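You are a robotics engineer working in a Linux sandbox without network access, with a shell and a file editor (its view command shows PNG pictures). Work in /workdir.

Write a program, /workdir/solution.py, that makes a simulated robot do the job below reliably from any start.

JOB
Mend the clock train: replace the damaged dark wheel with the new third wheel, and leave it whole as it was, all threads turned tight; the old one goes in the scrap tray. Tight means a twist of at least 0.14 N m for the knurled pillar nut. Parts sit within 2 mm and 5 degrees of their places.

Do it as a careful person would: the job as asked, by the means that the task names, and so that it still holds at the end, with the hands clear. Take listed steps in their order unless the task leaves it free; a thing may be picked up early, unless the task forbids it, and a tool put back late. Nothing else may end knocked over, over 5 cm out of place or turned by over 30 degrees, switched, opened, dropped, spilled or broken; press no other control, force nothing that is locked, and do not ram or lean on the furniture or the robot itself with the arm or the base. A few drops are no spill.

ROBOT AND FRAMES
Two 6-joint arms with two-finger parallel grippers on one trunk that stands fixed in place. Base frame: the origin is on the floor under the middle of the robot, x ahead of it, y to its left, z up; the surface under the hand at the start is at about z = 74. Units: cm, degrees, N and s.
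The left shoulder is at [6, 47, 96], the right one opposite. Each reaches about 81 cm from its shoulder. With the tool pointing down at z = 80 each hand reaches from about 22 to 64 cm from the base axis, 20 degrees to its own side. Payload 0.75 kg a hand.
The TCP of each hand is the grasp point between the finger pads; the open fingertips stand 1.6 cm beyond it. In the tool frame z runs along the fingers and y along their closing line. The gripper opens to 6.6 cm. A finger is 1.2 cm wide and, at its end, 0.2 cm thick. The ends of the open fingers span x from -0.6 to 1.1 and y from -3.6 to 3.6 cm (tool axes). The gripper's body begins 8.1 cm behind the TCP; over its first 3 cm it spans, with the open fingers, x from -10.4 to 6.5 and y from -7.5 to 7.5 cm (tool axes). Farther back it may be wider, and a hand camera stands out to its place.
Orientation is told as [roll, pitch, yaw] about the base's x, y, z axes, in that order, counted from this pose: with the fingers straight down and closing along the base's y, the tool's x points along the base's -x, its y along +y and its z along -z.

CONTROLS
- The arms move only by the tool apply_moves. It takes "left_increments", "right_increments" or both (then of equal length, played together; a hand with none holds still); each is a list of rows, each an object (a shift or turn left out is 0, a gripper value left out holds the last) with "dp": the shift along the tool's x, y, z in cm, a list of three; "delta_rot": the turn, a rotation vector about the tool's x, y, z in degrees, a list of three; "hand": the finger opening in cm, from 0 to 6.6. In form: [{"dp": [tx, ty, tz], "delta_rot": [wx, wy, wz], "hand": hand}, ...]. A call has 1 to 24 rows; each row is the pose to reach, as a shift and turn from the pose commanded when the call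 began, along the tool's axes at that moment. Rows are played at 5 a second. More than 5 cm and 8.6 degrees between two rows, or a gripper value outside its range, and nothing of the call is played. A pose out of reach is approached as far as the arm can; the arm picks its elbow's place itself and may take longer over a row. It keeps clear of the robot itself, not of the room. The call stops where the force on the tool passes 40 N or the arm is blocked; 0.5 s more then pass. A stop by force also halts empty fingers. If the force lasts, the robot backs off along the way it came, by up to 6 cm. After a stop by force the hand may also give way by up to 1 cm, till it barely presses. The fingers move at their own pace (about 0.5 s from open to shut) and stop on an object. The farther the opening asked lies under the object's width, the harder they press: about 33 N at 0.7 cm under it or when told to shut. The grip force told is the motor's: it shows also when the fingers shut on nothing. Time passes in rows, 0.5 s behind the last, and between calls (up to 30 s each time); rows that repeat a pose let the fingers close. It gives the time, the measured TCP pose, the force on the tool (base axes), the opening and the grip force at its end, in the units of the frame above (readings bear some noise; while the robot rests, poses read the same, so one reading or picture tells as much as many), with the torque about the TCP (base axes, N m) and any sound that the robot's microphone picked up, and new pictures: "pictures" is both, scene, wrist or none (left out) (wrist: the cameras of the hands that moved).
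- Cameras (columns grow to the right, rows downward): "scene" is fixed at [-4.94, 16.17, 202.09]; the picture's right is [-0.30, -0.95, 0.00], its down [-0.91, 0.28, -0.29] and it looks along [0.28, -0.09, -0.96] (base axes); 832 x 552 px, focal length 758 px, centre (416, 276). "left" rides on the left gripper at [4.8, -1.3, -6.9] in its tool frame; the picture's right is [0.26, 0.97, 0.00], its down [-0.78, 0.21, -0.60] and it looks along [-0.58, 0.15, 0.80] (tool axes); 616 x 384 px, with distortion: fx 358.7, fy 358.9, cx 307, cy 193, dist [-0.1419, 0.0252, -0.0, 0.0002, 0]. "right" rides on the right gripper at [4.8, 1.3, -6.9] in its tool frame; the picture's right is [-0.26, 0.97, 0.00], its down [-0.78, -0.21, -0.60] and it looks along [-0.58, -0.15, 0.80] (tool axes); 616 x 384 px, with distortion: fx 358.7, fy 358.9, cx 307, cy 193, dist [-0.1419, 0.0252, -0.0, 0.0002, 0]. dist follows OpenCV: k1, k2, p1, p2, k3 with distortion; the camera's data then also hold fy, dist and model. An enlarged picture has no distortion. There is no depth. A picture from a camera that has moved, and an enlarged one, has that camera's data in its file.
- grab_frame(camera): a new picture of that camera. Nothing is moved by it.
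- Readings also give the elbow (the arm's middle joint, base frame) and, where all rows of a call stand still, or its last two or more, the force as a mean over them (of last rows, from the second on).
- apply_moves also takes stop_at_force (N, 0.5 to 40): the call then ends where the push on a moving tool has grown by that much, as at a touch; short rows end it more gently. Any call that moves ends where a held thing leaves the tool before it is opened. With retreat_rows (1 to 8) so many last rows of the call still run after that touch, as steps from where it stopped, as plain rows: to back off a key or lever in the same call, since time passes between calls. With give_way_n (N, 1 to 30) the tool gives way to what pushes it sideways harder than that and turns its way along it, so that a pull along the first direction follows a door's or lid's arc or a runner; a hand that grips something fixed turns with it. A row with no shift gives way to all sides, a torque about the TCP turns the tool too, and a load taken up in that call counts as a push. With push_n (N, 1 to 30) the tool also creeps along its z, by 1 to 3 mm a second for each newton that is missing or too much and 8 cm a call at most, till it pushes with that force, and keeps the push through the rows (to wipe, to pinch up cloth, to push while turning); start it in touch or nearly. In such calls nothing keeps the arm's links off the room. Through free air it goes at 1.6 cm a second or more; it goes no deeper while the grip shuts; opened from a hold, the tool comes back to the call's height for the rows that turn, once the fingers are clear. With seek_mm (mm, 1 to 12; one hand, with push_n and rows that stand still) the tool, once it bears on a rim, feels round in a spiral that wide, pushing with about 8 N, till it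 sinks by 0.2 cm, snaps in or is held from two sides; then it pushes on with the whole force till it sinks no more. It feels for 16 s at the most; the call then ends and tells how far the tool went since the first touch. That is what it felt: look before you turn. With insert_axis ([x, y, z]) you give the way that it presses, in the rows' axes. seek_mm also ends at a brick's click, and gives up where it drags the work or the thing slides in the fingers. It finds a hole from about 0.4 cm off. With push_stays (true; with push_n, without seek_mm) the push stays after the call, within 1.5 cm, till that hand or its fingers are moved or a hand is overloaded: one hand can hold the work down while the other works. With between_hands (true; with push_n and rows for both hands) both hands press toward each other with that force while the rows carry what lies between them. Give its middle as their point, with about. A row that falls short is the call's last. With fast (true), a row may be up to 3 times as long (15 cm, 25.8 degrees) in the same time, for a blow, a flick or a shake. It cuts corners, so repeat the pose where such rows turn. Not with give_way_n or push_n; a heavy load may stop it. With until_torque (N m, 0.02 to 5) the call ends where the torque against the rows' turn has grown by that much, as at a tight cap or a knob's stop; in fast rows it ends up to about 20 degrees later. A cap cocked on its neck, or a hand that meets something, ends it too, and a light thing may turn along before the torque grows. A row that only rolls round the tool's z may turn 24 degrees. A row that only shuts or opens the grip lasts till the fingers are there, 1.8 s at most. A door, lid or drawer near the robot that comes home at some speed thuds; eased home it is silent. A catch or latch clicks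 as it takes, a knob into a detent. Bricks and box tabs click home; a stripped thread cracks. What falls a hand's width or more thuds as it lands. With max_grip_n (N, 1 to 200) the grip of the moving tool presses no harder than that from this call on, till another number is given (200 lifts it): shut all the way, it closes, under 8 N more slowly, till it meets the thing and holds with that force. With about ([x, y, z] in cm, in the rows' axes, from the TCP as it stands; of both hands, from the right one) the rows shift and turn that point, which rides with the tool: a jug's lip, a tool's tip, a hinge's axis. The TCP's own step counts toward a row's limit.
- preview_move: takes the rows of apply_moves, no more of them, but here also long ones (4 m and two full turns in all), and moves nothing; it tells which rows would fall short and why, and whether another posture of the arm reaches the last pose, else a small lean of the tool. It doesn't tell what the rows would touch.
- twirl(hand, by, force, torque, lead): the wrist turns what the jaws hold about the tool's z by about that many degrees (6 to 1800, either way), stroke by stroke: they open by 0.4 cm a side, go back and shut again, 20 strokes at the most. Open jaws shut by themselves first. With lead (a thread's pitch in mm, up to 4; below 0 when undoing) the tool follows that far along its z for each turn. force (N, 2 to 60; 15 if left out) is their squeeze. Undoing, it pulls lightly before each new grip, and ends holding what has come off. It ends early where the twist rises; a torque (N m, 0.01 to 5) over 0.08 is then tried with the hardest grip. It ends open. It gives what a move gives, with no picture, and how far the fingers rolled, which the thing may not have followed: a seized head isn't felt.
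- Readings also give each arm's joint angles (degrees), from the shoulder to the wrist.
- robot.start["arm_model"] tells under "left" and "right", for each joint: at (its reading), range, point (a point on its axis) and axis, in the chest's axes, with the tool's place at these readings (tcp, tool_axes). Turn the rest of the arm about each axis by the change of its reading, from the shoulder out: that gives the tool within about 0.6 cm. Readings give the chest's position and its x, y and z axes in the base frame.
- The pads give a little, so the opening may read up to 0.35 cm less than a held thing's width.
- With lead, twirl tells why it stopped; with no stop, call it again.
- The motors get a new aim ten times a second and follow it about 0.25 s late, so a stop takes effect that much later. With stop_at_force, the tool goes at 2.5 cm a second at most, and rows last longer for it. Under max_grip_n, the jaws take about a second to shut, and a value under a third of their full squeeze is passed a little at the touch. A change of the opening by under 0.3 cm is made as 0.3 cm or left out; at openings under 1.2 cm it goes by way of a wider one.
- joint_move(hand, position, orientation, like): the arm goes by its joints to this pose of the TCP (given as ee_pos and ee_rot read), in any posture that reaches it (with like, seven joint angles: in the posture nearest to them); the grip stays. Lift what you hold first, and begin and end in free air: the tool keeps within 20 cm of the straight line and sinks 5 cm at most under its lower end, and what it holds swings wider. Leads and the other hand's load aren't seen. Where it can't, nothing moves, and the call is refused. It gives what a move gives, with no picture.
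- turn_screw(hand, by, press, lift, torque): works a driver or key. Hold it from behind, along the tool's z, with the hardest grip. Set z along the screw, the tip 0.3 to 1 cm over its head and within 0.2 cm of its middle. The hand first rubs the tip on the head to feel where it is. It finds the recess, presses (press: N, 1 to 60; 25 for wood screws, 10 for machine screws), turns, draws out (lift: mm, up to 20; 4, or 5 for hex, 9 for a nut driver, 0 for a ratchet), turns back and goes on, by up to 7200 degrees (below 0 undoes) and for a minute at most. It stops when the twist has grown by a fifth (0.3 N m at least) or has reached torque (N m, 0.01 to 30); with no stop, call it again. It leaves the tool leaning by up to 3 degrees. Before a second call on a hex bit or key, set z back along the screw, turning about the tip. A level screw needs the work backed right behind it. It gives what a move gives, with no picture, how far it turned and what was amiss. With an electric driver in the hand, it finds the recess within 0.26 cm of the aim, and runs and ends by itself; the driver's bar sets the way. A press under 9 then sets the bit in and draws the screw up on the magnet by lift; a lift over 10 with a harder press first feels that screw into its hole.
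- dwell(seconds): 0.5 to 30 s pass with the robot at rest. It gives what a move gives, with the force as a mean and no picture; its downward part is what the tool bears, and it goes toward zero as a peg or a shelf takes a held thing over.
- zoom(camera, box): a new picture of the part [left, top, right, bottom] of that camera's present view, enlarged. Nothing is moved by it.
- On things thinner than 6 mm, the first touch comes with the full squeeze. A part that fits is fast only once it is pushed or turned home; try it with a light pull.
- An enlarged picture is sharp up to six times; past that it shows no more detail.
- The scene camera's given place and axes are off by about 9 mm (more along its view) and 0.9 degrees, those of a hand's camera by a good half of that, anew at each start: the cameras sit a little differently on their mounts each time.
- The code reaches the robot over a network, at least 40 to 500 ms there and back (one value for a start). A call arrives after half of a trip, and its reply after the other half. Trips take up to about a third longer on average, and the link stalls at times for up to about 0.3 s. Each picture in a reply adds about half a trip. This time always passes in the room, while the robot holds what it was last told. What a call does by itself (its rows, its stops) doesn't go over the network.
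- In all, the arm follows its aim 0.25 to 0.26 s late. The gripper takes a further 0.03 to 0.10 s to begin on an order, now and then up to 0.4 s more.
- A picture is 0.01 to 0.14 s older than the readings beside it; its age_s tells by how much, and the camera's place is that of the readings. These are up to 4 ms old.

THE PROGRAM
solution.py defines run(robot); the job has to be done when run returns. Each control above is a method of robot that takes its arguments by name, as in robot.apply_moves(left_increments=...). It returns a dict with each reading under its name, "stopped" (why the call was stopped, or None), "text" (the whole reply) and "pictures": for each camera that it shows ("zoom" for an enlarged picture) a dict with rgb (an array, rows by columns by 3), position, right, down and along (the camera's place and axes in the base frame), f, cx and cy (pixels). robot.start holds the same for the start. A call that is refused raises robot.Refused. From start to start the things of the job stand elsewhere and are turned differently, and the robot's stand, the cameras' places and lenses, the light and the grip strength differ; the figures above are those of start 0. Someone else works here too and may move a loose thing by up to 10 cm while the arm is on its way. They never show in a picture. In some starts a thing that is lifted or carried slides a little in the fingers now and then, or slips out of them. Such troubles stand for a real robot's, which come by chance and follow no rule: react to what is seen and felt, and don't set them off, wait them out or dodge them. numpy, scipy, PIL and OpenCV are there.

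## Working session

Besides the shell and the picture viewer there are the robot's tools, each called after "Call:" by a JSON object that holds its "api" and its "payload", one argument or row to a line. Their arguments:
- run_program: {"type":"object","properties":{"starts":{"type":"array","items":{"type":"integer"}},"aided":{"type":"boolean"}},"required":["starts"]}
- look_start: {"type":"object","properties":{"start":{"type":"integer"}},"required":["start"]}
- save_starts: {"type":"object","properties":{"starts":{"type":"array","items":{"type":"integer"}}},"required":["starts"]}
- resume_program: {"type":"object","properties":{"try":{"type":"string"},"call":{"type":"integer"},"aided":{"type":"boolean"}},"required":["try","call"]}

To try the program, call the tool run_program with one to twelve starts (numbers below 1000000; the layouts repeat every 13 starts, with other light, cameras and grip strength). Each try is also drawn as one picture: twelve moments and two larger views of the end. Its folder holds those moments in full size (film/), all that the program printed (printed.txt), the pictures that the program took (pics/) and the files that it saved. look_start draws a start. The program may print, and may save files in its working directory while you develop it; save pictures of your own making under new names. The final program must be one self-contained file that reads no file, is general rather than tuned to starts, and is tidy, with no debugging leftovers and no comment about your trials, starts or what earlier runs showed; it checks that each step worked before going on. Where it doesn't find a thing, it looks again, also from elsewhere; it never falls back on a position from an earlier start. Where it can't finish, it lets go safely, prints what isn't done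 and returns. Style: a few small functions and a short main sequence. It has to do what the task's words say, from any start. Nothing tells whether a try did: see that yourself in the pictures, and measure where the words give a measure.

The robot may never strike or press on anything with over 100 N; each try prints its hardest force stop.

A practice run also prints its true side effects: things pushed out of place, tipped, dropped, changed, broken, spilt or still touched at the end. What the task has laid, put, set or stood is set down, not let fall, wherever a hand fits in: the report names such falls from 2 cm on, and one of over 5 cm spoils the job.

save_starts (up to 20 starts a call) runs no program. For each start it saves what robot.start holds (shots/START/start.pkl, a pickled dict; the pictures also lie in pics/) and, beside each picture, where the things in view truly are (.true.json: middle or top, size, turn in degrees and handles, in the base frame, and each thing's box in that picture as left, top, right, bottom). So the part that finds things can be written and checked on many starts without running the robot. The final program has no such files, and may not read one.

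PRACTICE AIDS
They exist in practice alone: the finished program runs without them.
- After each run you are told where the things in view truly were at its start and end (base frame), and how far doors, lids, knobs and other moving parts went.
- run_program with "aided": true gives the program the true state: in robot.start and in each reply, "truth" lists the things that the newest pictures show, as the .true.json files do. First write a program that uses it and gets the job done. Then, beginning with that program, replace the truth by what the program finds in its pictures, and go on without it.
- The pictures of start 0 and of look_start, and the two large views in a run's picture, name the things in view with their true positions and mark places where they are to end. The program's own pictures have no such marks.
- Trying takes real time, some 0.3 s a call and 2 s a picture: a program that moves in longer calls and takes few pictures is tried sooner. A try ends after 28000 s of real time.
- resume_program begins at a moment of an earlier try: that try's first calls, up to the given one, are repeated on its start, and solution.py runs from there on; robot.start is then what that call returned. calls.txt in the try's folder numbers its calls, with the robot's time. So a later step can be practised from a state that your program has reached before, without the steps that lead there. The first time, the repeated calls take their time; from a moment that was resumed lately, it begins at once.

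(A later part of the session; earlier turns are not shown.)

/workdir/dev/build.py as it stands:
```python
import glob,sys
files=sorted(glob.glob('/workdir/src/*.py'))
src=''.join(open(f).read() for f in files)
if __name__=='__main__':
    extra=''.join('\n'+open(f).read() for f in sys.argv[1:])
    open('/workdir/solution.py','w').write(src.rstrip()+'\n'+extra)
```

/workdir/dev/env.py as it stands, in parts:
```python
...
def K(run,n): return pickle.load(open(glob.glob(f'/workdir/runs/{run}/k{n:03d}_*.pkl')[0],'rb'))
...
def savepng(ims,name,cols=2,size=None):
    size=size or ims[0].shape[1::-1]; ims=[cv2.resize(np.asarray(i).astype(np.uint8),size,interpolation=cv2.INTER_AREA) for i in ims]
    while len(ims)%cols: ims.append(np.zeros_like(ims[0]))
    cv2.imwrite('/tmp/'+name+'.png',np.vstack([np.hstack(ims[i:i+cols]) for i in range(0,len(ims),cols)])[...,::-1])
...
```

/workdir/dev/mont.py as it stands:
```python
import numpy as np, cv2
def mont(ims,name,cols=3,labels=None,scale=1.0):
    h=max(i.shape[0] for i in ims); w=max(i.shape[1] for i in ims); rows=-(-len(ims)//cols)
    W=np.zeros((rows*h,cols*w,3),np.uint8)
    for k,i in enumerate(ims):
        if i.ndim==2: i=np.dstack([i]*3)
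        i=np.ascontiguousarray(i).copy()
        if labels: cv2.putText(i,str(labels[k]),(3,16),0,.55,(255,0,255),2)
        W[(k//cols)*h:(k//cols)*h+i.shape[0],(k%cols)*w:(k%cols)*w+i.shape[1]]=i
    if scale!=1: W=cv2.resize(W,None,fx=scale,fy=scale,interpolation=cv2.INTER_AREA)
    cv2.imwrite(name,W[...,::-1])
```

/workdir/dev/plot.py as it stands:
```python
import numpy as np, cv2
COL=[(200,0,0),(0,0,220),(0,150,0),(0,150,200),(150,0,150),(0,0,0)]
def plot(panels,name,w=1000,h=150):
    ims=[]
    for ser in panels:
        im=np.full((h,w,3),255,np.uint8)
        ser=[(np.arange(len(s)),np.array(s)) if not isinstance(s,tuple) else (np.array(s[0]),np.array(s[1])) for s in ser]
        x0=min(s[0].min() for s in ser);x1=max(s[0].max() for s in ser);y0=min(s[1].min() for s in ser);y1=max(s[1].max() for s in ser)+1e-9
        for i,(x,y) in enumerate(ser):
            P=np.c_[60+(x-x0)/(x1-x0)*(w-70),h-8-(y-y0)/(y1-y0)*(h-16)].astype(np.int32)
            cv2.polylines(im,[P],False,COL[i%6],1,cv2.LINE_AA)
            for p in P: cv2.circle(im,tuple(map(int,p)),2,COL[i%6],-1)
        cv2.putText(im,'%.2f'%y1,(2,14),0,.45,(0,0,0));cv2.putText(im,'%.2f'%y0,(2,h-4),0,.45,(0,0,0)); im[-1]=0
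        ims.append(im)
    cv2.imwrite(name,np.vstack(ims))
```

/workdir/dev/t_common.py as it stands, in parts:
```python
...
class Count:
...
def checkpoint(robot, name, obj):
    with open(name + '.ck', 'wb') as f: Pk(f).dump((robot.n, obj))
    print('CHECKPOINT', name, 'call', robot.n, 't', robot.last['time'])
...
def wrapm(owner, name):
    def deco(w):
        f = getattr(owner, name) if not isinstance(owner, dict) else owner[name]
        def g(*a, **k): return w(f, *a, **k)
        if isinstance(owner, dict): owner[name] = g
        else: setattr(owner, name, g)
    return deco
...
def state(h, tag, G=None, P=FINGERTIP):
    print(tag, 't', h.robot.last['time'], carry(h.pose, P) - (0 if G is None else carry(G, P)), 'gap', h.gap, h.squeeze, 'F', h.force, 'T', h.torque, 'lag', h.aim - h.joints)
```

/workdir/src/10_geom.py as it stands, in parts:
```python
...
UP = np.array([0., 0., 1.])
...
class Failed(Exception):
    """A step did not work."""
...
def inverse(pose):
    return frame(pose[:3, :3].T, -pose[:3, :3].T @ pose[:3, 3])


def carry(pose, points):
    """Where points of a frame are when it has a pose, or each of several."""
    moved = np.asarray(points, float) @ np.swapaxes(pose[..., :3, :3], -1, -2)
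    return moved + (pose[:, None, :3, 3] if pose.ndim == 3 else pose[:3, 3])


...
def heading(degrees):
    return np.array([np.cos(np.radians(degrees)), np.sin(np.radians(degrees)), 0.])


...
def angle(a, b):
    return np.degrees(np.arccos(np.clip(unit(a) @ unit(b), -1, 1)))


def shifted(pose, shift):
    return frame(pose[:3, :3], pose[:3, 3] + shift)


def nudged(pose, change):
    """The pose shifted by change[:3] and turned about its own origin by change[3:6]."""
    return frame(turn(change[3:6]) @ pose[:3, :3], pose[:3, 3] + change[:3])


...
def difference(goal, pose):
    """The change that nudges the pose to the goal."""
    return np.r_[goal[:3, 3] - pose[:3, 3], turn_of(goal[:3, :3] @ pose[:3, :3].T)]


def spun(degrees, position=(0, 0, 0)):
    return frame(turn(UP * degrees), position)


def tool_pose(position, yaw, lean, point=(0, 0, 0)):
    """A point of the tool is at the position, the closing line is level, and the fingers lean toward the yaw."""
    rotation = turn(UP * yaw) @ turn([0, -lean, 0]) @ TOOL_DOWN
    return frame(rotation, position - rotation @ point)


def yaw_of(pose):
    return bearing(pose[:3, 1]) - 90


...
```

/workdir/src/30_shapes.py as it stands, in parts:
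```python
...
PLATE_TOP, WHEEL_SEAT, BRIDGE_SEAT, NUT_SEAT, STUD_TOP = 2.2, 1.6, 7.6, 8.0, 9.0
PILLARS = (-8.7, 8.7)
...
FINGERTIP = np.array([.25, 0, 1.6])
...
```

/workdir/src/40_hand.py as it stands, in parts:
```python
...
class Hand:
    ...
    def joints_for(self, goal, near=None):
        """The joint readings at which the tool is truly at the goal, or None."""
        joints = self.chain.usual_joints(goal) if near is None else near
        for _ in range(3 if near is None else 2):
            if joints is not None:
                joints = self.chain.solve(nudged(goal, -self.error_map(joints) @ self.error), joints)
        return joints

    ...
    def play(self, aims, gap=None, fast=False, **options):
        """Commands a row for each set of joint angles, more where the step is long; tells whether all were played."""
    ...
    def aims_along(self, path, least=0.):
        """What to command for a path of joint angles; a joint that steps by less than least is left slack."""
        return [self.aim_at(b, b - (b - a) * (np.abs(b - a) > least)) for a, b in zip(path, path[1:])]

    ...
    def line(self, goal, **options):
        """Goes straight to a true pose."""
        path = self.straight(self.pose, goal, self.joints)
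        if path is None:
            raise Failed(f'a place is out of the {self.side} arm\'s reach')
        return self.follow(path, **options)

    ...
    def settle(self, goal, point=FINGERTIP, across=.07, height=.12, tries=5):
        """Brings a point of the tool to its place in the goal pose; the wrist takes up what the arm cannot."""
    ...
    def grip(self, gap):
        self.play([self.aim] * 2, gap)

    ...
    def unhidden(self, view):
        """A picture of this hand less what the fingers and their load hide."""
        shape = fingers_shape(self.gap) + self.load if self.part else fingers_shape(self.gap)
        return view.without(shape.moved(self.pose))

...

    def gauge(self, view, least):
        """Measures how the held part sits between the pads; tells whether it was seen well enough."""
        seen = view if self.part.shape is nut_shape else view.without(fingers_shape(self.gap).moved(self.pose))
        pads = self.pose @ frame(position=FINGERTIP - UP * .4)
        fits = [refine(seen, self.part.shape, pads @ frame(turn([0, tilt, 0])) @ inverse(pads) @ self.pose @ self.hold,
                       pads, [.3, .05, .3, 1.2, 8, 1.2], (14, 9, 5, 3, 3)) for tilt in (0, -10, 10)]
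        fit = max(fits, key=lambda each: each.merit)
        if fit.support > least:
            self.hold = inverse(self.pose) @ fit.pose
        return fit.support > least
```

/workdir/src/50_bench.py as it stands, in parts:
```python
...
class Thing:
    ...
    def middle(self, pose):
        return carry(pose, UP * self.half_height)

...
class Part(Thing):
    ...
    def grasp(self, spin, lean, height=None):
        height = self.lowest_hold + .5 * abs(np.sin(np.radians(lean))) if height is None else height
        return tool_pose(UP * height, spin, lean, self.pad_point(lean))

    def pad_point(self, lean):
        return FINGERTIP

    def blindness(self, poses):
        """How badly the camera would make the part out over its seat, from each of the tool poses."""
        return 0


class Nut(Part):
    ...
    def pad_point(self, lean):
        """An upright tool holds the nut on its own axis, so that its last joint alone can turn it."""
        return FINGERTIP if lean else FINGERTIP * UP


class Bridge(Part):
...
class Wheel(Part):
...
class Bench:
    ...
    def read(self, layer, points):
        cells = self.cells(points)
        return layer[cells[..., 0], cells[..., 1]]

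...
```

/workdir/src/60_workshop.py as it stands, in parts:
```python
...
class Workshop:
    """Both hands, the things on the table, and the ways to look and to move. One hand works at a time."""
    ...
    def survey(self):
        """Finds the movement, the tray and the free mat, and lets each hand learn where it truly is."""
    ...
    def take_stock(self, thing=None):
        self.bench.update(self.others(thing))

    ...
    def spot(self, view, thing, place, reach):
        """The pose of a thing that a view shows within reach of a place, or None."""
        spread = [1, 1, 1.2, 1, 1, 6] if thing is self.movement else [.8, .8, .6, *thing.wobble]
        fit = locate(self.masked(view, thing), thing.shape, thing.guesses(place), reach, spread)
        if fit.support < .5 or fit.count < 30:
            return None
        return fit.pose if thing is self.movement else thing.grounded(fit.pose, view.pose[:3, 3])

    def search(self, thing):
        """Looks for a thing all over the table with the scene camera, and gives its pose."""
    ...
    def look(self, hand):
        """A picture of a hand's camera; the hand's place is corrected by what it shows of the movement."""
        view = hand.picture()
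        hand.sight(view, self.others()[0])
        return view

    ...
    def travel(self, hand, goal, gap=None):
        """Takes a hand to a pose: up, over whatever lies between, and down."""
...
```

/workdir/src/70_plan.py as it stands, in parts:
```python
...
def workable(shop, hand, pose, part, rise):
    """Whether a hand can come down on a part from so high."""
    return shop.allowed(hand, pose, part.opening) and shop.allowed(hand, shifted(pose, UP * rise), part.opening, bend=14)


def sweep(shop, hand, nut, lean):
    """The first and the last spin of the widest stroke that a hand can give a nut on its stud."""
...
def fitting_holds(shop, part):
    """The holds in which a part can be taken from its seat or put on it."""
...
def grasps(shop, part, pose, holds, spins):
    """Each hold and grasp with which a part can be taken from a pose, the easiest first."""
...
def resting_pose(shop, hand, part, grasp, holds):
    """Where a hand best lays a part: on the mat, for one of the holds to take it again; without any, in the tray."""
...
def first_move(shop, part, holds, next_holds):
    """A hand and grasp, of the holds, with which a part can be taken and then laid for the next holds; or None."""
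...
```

```bash
cd /workdir; python3 - <<'E'
p='/workdir/src/50_bench.py'; s=open(p).read()
s=s.replace('''        height = self.lowest_hold + .5 * abs(np.sin(np.radians(lean))) if height is None else height
        return tool_pose(UP * height, spin, lean, self.pad_point(lean))
''','''        point = self.pad_point(lean)
        corner = np.array([.5, FINGERTIP[2] - point[2], 0]) @ heading(90 - abs(lean))
        return tool_pose(UP * (height or self.lowest_hold + corner), spin, lean, point)
''')
s=s.replace('''    def blindness(self, poses):
        """Seen along the train''','''    def pad_point(self, lean):
        """The more the arbor crosses the pads, the farther back it has to lie."""
        return FINGERTIP - UP * max(abs(lean) - 34, 0) / 100

    def blindness(self, poses):
        """Seen along the train''')
open(p,'w').write(s)
E
cat > src/80_steps.py <<'E'


# ---------------------------------------------------------------- taking and laying down

def approach(shop, hand, part, grasp):
    """Brings the open fingers over a part and looks; gives the grasp as it then is, or None to plan anew."""
    shop.travel(hand, shifted(part.pose @ grasp, UP * HOVER), gap=part.opening + (0 if part.fitted else 2.5))
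    view = shop.look(hand)
    if part.fitted:
        return grasp
    seen = shop.spot(hand.unhidden(view), part, part.middle(part.pose), 4)
    part.pose = shop.search(part) if seen is None else seen
    shop.take_stock(part)
    fingers = shifted(hand.pose, -UP * HOVER)
    grasp = min((spun(spin) @ grasp for spin in part.spins), key=lambda g: np.abs(difference(part.pose @ g, fingers)).sum())
    miss = difference(part.pose @ grasp, fingers)
    near = np.linalg.norm(miss[:3]) < 3 and np.linalg.norm(miss[3:]) < 20
    return grasp if seen is not None and near and workable(shop, hand, part.pose @ grasp, part, HOVER) else None


def close_on(hand, part, grasp):
    """Lowers the fingers round a part and shuts them; tells whether they have it."""
    goal = part.pose @ grasp
    hand.line(shifted(goal, UP * 2.5), speed=2, gap=part.opening)
    hand.line(goal, speed=1, free=False)
    hand.settle(goal, across=.12, height=.1, tries=3)
    hand.grip(0)
    if abs(hand.gap - part.width + .07) > .25:
        hand.grip(part.opening)
        hand.line(shifted(goal, UP * HOVER))
        return False
    slide = difference(inverse(hand.pose) @ part.pose, inverse(grasp)) * [1, 0, 1, 0, 1, 0]
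    hand.part, hand.hold = part, nudged(inverse(grasp), slide)
    return True


def take(shop, hand, part, grasp):
    """Takes a part up from where it is; tells whether the hand has it."""
    grasp = approach(shop, hand, part, grasp)
    if grasp is None or not close_on(hand, part, grasp):
        return False
    if part.fitted and isinstance(part, Nut):
        unscrew(shop, hand, part)
    rise, start, part.fitted = part.lift if part.fitted else HOVER, hand.pose, False
    hand.line(shifted(start, UP * 1.5), speed=.5)
    hand.line(shifted(start, UP * rise), speed=1.5)
    hand.gauge(shop.look(hand))
    return True


def sink(hand, goal, heights, push=3.):
    """Goes down toward a pose, height by height, till the tool bears on something; tells whether it did."""
    hand.line(shifted(goal, UP * heights[0]), speed=1, free=False)
    unloaded = hand.force[2]
    for height in heights[1:]:
        hand.line(shifted(goal, UP * height), speed=.3, free=False)
        if hand.force[2] - unloaded > push:
            return True
    return False


def let_go(hand):
    part = hand.part
    part.pose, hand.part = hand.pose @ hand.hold, None
    hand.grip(part.opening)
    hand.line(shifted(hand.pose, UP * HOVER), speed=1.5)


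def lay(shop, hand, holds):
    """Sets the held part down on the mat, for one of the holds to take it again; without any, in the tray."""
    part = hand.part
    pose = resting_pose(shop, hand, part, inverse(hand.hold), holds)
    if pose is None:
        raise Failed(f'there is no place to lay the {part.name}')
    shop.travel(hand, shifted(pose @ inverse(hand.hold), UP * HOVER))
    hand.gauge(shop.look(hand))
    sink(hand, pose @ inverse(hand.hold), np.r_[.7, .15:-.9:-.25])
    let_go(hand)


def bring(shop, part, next_holds):
    """Lays a part on the mat so that one of the next holds can take it; without any, in the tray."""
    for _ in range(5):
        holds = fitting_holds(shop, part) if part.fitted else [
            (0, hand, *way) for hand in shop.hands for way in [(lean, None) for lean in part.leans] + list(part.other_holds)]
        move = first_move(shop, part, holds, next_holds)
        if move is None:
            raise Failed(f'the {part.name} cannot be taken from where it is')
        if take(shop, move[0], part, move[1]):
            return lay(shop, move[0], next_holds)
    raise Failed(f'the {part.name} could not be picked up')


def fetch(shop, part):
    """Takes a loose part in a hold in which it can be fitted, if need be after laying it elsewhere; gives the hand."""
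    holds = fitting_holds(shop, part)
    for _ in range(7):
        shop.take_stock(part)
        hold, grasp = next(grasps(shop, part, part.pose, holds, part.spins), (None, None))
        if hold is None:
            bring(shop, part, holds)
        elif take(shop, hold[1], part, grasp):
            return hold[1]
    raise Failed(f'the {part.name} could not be picked up')


# ---------------------------------------------------------------- threads

class Wrench:
    """A hand that turns a nut on its stud, stroke by stroke. rise is how high the nut stands over its seat."""
    PITCH = .1

    def __init__(self, shop, hand, nut, rise):
        self.hand, self.nut, self.rise = hand, nut, rise
        self.lean = min(nut.leans, key=lambda lean: abs(lean - angle(hand.pose[:3, 2], -UP)))
        shop.take_stock(nut)
        self.ends = sweep(shop, hand, nut, self.lean)
        self.spin = self.ends[0] + (yaw_of(inverse(nut.seat) @ hand.pose) - self.ends[0] + 15) % 360 - 15

    def pose(self, spin, rise):
        return shifted(self.nut.seat @ self.nut.grasp(spin, self.lean), UP * rise)

    def swing(self, spin, gap, first_rise, last_rise, end_rise=None):
        """Sets the fingers to a gap, swings to a spin from one height to another, and ends at a third."""
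        hand, count = self.hand, int(abs(spin - self.spin) / (17 if self.lean else 23)) + 2
        stations = list(zip(np.linspace(self.spin, spin, count), np.linspace(first_rise, last_rise, count)))
        path = [hand.joints]
        for station in stations + [(spin, last_rise if end_rise is None else end_rise)]:
            path.append(hand.joints_for(self.pose(*station), path[-1]))
            if path[-1] is None:
                raise Failed(f'the {self.nut.name} is out of reach')
        aims = hand.aims_along(path, .12)
        hand.play([hand.aim] + aims[1:] + aims[-1:], gap, fast=True)
        self.spin = spin

    def height(self):
        return carry(inverse(self.nut.seat) @ self.hand.pose, self.nut.pad_point(self.lean))[2] - self.nut.grasp(0, self.lean)[2] @ np.r_[self.nut.pad_point(self.lean), 1]


def unscrew(shop, hand, nut):
    """Undoes the gripped nut till a pull lifts it off its stud, and keeps hold of it."""
    wrench, turns = Wrench(shop, hand, nut, 0), 0
    first, last = wrench.ends
    while turns < 12:
        before, gain = wrench.height(), (last - wrench.spin) / 360
        turns, rise, pull = turns + gain, min(wrench.rise + gain * wrench.PITCH, .65), .9 * (turns + gain > 4.9)
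        wrench.swing(last, 0, wrench.rise, rise, rise + pull)
        wrench.rise = rise
        print('   undo', round(turns, 2), round(before, 2), round(wrench.height() - rise, 2), hand.force, hand.torque, hand.gap, hand.reply['time'])
        if pull and wrench.height() - rise > .55:
            hand.line(wrench.pose(last, rise + 1.7), speed=.5, free=False)
            print('   pull', round(wrench.height() - rise, 2), hand.force, hand.gap)
            if wrench.height() - rise > 1.3:
                hand.hold = inverse(nut.grasp(0, wrench.lean))
                return
        wrench.swing(first, nut.opening, rise, rise)
    raise Failed(f'the {nut.name} does not come off')
E
python3 - <<'E'
p='/workdir/src/40_hand.py'; s=open(p).read()
s=s.replace("def gauge(self, view, least):","def gauge(self, view):").replace("fit.support > least","fit.support > .4")
open(p,'w').write(s)
E
cat > dev/t9.py <<'E'
@wrapm(globals(), 'sink')
def _(f, h, goal, *a):
    r = f(h, goal, *a); state(h, '  sink %s' % r, goal); return r
@wrapm(globals(), 'close_on')
def _(f, h, part, grasp):
    goal = part.pose @ grasp; r = f(h, part, grasp); state(h, ' close %s %s' % (part.name, r), goal); return r
def stock(w):
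    m = w.movement
    nuts = [Nut('pillar nut', x, m, (x, 0, NUT_SEAT)) for x in PILLARS]
    new = Wheel('new third wheel', 'third', m); new.fitted = False; new.pose = None
    w.parts = [*nuts, Bridge('train bridge', 'bridge', m, (0, 0, BRIDGE_SEAT)), Wheel('escape wheel', 'escape', m), Wheel('damaged dark wheel', 'third', m, 'dark'), new]
    new.pose = w.search(new)
def run(robot):
    robot = Count(robot); w = Workshop(robot); w.survey(); stock(w)
    for i, p in enumerate(w.parts[:5]):
        print('==', p.name); bring(w, p, None if i == 4 else fitting_holds(w, p)); checkpoint(robot, 'out%d' % i, w)
    h = fetch(w, w.parts[5]); checkpoint(robot, 'new_held', w)
E
python3 dev/build.py dev/t_common.py dev/t9.py
```

```text
(no output)
```

Call:
{"api": "run_program", "payload": {
  "starts": [7],
  "aided": true
}}

```text
start 7: the program ran to its end; ended at 380 s after 167 calls; force stops 0; side effects: ct third is still touched; picture: runs/016_start7/film.png
truly, at the start (base frame, cm): spring barrel middle [50.7, -10.8, 78.9], turned -135.0 degrees; centre wheel middle [48.1, -13.5, 78.9], turned -135.0 degrees; third wheel middle [42.4, -2.4, 75.7], turned -130.0 degrees; escape wheel middle [43.8, -17.8, 78.9], turned -135.0 degrees; train bridge middle [47.7, -13.8, 81.8], turned -135.0 degrees; knurled pillar nut middle [53.9, -7.6, 82.7], turned -135.0 degrees; knurled pillar nut middle [41.6, -19.9, 82.7], turned -135.0 degrees; damaged dark wheel middle [45.8, -15.8, 78.9], turned -135.0 degrees; scrap top [36.9, -27.3, 74.4], turned 47.0 degrees; scrap tray middle [36.9, -27.3, 75.2], turned 47.0 degrees; wheel block middle [59.4, 1.4, 75.0], turned -135.0 degrees; leaflet middle [73.2, -25.6, 87.3], turned -136.0 degrees;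 sweep hand middle [66.5, 23.3, 76.1], turned -135.0 degrees
truly, at the end (base frame, cm): spring barrel middle [50.7, -10.8, 78.9], turned -135.0 degrees; centre wheel middle [48.1, -13.5, 78.9], turned -135.0 degrees; third wheel middle [42.4, -2.5, 79.4], turned -127.0 degrees; escape wheel middle [50.3, -26.7, 75.2], turned 47.0 degrees; train bridge middle [34.8, -13.3, 74.2], turned -121.0 degrees; knurled pillar nut middle [41.2, -8.7, 74.7], turned -152.0 degrees; knurled pillar nut middle [52.8, -21.0, 74.7], turned -81.0 degrees; damaged dark wheel middle [36.7, -27.2, 76.1], turned -174.0 degrees; scrap top [36.9, -27.3, 74.4], turned 47.0 degrees; wheel block middle [59.4, 1.4, 75.0], turned -135.0 degrees; scrap tray middle [36.9, -27.3, 75.2], turned 47.0 degrees; sweep hand middle [66.5, 23.3, 76.1], turned -135.0 degrees; leaflet middle [73.2, -25.6, 87.3], turned -136.0 degrees
12] gap 1.97 29.9 F [-3.5 -5.4  9.5] T [-0.12  0.08  0.  ] lag [ 0.41 -0.01 -1.   -0.35 -0.31  0.67]
CHECKPOINT out2 call 121 t 298.3
== escape wheel
  sight k15 r t 301.2 True [ 0.02  0.   -0.2   0.01 -0.07 -0.26] sup 0.99 n 206 sd [0.09 0.1  0.04]
 close escape wheel True t 307.0 [ 0.01 -0.15 -0.01] gap 0.51 29.9 F [ 0.2 -0.7  0.2] T [ 0.02 -0.02  0.01] lag [ 0.02 -0.97 -0.71  0.95 -0.19 -0.75]
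  sight k16 r t 311.0 True [-0.03  0.01  0.03 -0.01 -0.    0.01] sup 0.97 n 146 sd [0.11 0.11 0.07]
  gauge False [-0.13 -0.01  0.02 -0.09  2.41  0.11] sup 0.38 n 53 tilt 0.5 [('escape', [43.7, -17.9, 87.1], -135.0, 0)]
  sight k17 r t 319.4 True [ 0.04  0.09  0.17  0.05 -1.03 -0.02] sup 0.93 n 239 sd [0.04 0.04 0.08]
  gauge True [-0.15 -0.03  0.04 -0.45  2.41  0.35] sup 0.63 n 87 tilt 73.3 [('escape', [49.8, -26.7, 79.3], 55.0, 70)]
  sink True t 328.6 [ 0.47  0.16 -0.27] gap 0.49 29.9 F [-1.7 -1.5  9.8] T [ 0.02  0.06 -0.03] lag [ 0.17  0.31 -0.22 -0.62 -0.35  0.56]
CHECKPOINT out3 call 141 t 331.6
== damaged dark wheel
  sight k18 r t 339.1 True [ 0.02 -0.04 -0.11  0.11  0.57  0.04] sup 1.00 n 200 sd [0.07 0.1  0.05]
 close damaged dark wheel True t 343.8 [ 0.06  0.04 -0.01] gap 0.51 30.1 F [ 0.4 -0.8  3.2] T [-0.08  0.05 -0.01] lag [ 0.43 -0.11 -0.11 -0.69 -0.52  1.02]
  sight k19 r t 347.7 True [ 0.    0.03  0.03  0.06 -0.07  0.04] sup 1.00 n 148 sd [0.1  0.11 0.07]
  gauge True [-0.04  0.01 -0.19  0.04  0.61  0.07] sup 0.63 n 105 tilt 0.7 [('damage', [45.6, -15.8, 86.8], -135.0, 0)]
  sight k20 r t 353.1 True [ 0.03  0.1   0.08  0.06 -0.14  0.18] sup 0.57 n 106 sd [0.07 0.07 0.12]
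  gauge True [ 0.12 -0.01  0.27 -0.13  9.06  0.08] sup 0.54 n 97 tilt 57.9 [('damage', [36.7, -27.2, 79.8], -154.0, 58)]
  sink True t 357.9 [ 0.08 -0.17  0.08] gap 0.51 29.8 F [ 0.6 -1.1  9.9] T [-0.03  0.08  0.09] lag [ 0.46  0.13 -0.25  0.3  -0.54  0.21]
CHECKPOINT out4 call 157 t 360.9
  sight k21 r t 370.2 True [ 0.08 -0.14  0.16 -0.29  0.08 -0.14] sup 0.99 n 130 sd [0.14 0.13 0.08]
  spot k22 new third wheel True [45.02 -1.96 76.04] az -179 tilt 61 sup 0.85 n 153 cpu 0.3
 close new third wheel True t 376.1 [-0.   -0.03 -0.02] gap 0.49 29.2 F [-1.1 -0.5 -0.2] T [ 0.06  0.   -0.02] lag [ 0.05 -0.96 -0.6  -0.42 -0.16  0.07]
  sight k23 r t 379.5 True [-0.02  0.02  0.06  0.01  0.07  0.01] sup 0.98 n 131 sd [0.12 0.12 0.07]
  gauge True [ 0.17  0.   -0.25  0.17 10.15  0.04] sup 0.88 n 156 tilt 60.5 [('third ', [42.4, -2.5, 79.4], -127.0, 60)]
CHECKPOINT new_held call 167 t 379.5
```

```bash
cd /workdir; grep -n CHECK runs/016_start7/printed.txt; sed -n '/== pillar/,/out2/p' runs/016_start7/printed.txt | cut -c1-150 | awk '!/undo/ || NR%3==0 || $2>5.5' | head -48; cat > /tmp/a.py <<'E'
exec(open('/workdir/dev/env.py').read())
ims=[]
for n in (7,16,17,19,22,23):
    k=K('016_start7',n); ims.append(k['rgb'])
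savepng(ims,'a',3,(522,324))
E
python3 /tmp/a.py
```

```text
36:CHECKPOINT out0 call 68 t 174.5
54:CHECKPOINT out1 call 103 t 273.4
63:CHECKPOINT out2 call 121 t 298.3
72:CHECKPOINT out3 call 141 t 331.6
81:CHECKPOINT out4 call 157 t 360.9
87:CHECKPOINT new_held call 167 t 379.5
== pillar nut
  sight k6 r t 34.4 False [-0.   -0.    0.   -0.   -0.    0.01] sup 0.83 n 25 sd [0.12 0.13 0.15]
 close pillar nut True t 39.0 [-0.01 -0.12 -0.04] gap 2.05 29.9 F [-1.  -0.9  3. ] T [-0.03 -0.06  0.01] lag [ 0.26 -0.38 -0.48  0.16  0.05 -0.05]
   undo 0.81 0.27 0.11 [-6.3 -4.4  0. ] [ 0.08 -0.07 -0.08] 2.05 54.3
   undo 1.81 0.35 0.13 [-6.2 -2.9 -2.5] [ 0.09 -0.08 -0.08] 2.05 73.6
   undo 2.81 0.58 0.24 [-6.6 -4.3 -0.2] [ 0.02 -0.24 -0.04] 2.05 92.4
   undo 3.81 0.59 0.13 [-5.5 -2.8 -1.6] [-0.06 -0.06 -0.07] 2.05 111.7
   undo 4.81 0.6 0.09 [-7.3 -4.9 -0.1] [ 0.08 -0.19 -0.04] 2.05 130.9
   undo 5.81 0.86 0.25 [ -4.    0.1 -14.7] [ 0.14 -0.21 -0.11] 2.05 150.0
   undo 6.15 0.85 1.29 [-4.3 -2.  -1.7] [-0.03 -0.04 -0.04] 2.02 156.2
   pull 1.5 [-7.  -4.  -0.3] 2.02
  sight k7 r t 160.5 False [-0. -0.  0. -0. -0.  0.] sup 0.80 n 32 sd [0.09 0.15 0.15]
  gauge False [-0.08  0.01  0.09 -0.05 -4.58  0.03] sup 0.20 n 12 tilt 1.3 [('knurle', [53.6, -7.6, 86.8], -84.0, 2), ('knurle', [41.6, -19.9, 82.7], 
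  sight k8 r t 165.5 True [-0.25 -0.28  0.21  0.69  0.8  -0.25] sup 0.90 n 189 sd [0.15 0.14 0.04]
  gauge True [-0.09  0.02  0.25  0.   10.55 -0.02] sup 0.66 n 43 tilt 1.3 [('knurle', [41.0, -9.0, 78.5], -151.0, 1), ('knurle', [41.6, -19.9, 82.7], 
  sink True t 170.9 [-0.    0.03  0.27] gap 2.02 30.3 F [-3.1 -3.   4.2] T [-0.09  0.07  0.  ] lag [ 0.06  0.07 -1.02 -0.29 -0.35  0.36]
CHECKPOINT out0 call 68 t 174.5
== pillar nut
  sight k9 r t 179.0 True [ 0.17  0.03 -0.17 -0.04 -0.33  0.3 ] sup 0.86 n 339 sd [0.04 0.05 0.03]
 close pillar nut True t 184.7 [-0.03  0.    0.09] gap 2.08 29.9 F [1.7 2.  0. ] T [ 0.01  0.09 -0.02] lag [ 0.02 -1.07 -0.52 -0.08  0.02  0.25]
   undo 0.46 0.09 0.07 [-2.3 -0.6  3.5] [-0.1  -0.04 -0.06] 2.05 187.8
   undo 3.13 0.31 0.07 [-2.  -0.5 -0.2] [ 0.12 -0.08 -0.05] 2.02 214.8
   undo 5.79 1.03 0.52 [  3.7   3.6 -17.8] [ 0.11 -0.2  -0.1 ] 2.02 241.2
   undo 6.68 1.1 0.92 [-0.3  0.  -2.4] [ 0.    0.07 -0.02] 2.05 250.0
   pull 1.65 [ 0.9  0.  -3.2] 2.05
  sight k10 r t 254.5 True [ 0.15  0.06  0.03 -0.28 -0.09 -0.1 ] sup 0.76 n 275 sd [0.03 0.03 0.04]
  gauge True [-0.18  0.05  0.33  0.09 -8.73 -0.14] sup 0.88 n 64 tilt 1.3 [('knurle', [41.2, -8.7, 74.7], -152.0, 0), ('knurle', [41.2, -20.3, 87.5], 
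  sight k11 r t 262.5 True [-0.12 -0.23 -0.21  0.39  0.3   0.07] sup 1.00 n 93 sd [0.15 0.15 0.11]
  gauge True [-0.03 -0.    0.03 -0.1  -1.4  -0.03] sup 0.81 n 60 tilt 1.5 [('knurle', [41.2, -8.7, 74.7], -152.0, 0), ('knurle', [52.5, -21.2, 78.4], 
  sink True t 270.2 [ 0.03 -0.03 -0.16] gap 2.05 30.0 F [-5.5 -4.3  6.2] T [-0.01  0.11 -0.04] lag [-0.02  0.34 -1.34  0.15 -0.03 -0.26]
CHECKPOINT out1 call 103 t 273.4
== train bridge
  sight k12 r t 276.0 True [ 0.01 -0.01  0.13 -0.19 -0.38 -0.07] sup 0.75 n 347 sd [0.02 0.02 0.02]
 close train bridge True t 283.5 [0.02 0.1  0.01] gap 1.97 30.3 F [-0.6  0.2 -0.2] T [ 0.08 -0.1   0.02] lag [-0.06 -0.91 -0.81 -0.11  0.14  0.14]
  sight k13 r t 286.7 True [-0.    0.01  0.02  0.    0.01  0.04] sup 1.00 n 141 sd [0.09 0.08 0.03]
  gauge True [ 0.03  0.01  0.01  0.02 11.16  0.33] sup 0.68 n 116 tilt 11.7 [('train ', [47.6, -13.9, 85.2], -135.0, 11)]
  sight k14 r t 290.0 True [-0.01 -0.    0.04 -0.11  0.3   0.21] sup 0.77 n 156 sd [0.03 0.04 0.06]
  gauge True [-0.05 -0.03  0.09  0.33 -0.64 -0.29] sup 0.95 n 161 tilt 0.6 [('train ', [34.8, -13.4, 78.0], -120.0, 0)]
  sink True t 295.1 [0.04 0.01 0.12] gap 1.97 29.9 F [-3.5 -5.4  9.5] T [-0.12  0.08  0.  ] lag [ 0.41 -0.01 -1.   -0.35 -0.31  0.67]
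CHECKPOINT out2 call 121 t 298.3
```

View /tmp/a.png

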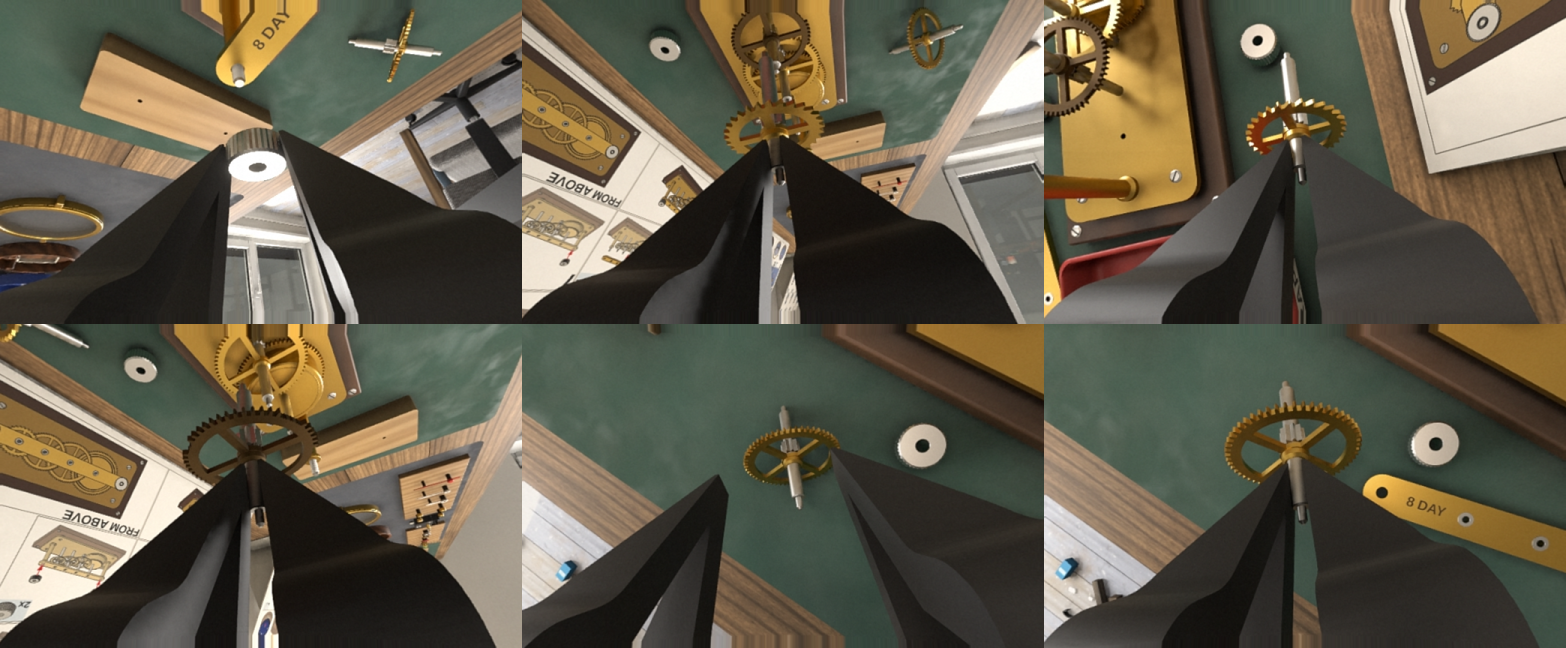

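```bash
cd /workdir; nproc; for d in runs/015_start*; do stat -c '%y %n' $d/printed.txt | cut -c12-19,36-; done | sort | tr '\n' ' '; echo; stat -c '%y %n' runs/014_start2/printed.txt runs/015_start0/k00[16]* runs/016_start7/*.ck runs/016_start7/k00[1679]* runs/016_start7/k01[02]* runs/016_start7/printed.txt | cut -c12-19,36- | sort; sed -n '22,25p;80,84p' runs/016_start7/calls.txt | cut -c1-200
```

```text
2
08:11:34 runs/015_start10/printed.txt 08:11:38 runs/015_start0/printed.txt 08:11:38 runs/015_start11/printed.txt 08:11:39 runs/015_start6/printed.txt 08:12:00 runs/015_start5/printed.txt 08:12:04 runs/015_start3/printed.txt 08:12:04 runs/015_start7/printed.txt 08:12:08 runs/015_start9/printed.txt 08:12:28 runs/015_start4/printed.txt 08:12:29 runs/015_start1/printed.txt 08:12:29 runs/015_start12/printed.txt 08:12:34 runs/015_start8/printed.txt 
08:07:45 runs/014_start2/printed.txt
08:10:41 runs/015_start0/k001_spot.pkl
08:11:38 runs/015_start0/k006_spot.pkl
08:20:32 runs/016_start7/k001_spot.pkl
08:21:48 runs/016_start7/k006_look.pkl
08:28:47 runs/016_start7/k007_look.pkl
08:29:53 runs/016_start7/out0.ck
08:30:09 runs/016_start7/k009_look.pkl
08:36:37 runs/016_start7/k010_look.pkl
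08:38:51 runs/016_start7/out1.ck
08:39:07 runs/016_start7/k012_look.pkl
08:42:02 runs/016_start7/out2.ck
08:44:50 runs/016_start7/out3.ck
08:46:43 runs/016_start7/out4.ck
08:47:56 runs/016_start7/new_held.ck
08:47:56 runs/016_start7/printed.txt
22 44.5 s apply_moves
23 47.7 s apply_moves
24 51.1 s apply_moves
25 54.3 s apply_moves
80 209.9 s apply_moves
81 214.8 s apply_moves
82 219.2 s apply_moves
83 223.5 s apply_moves
84 227.9 s apply_moves
```

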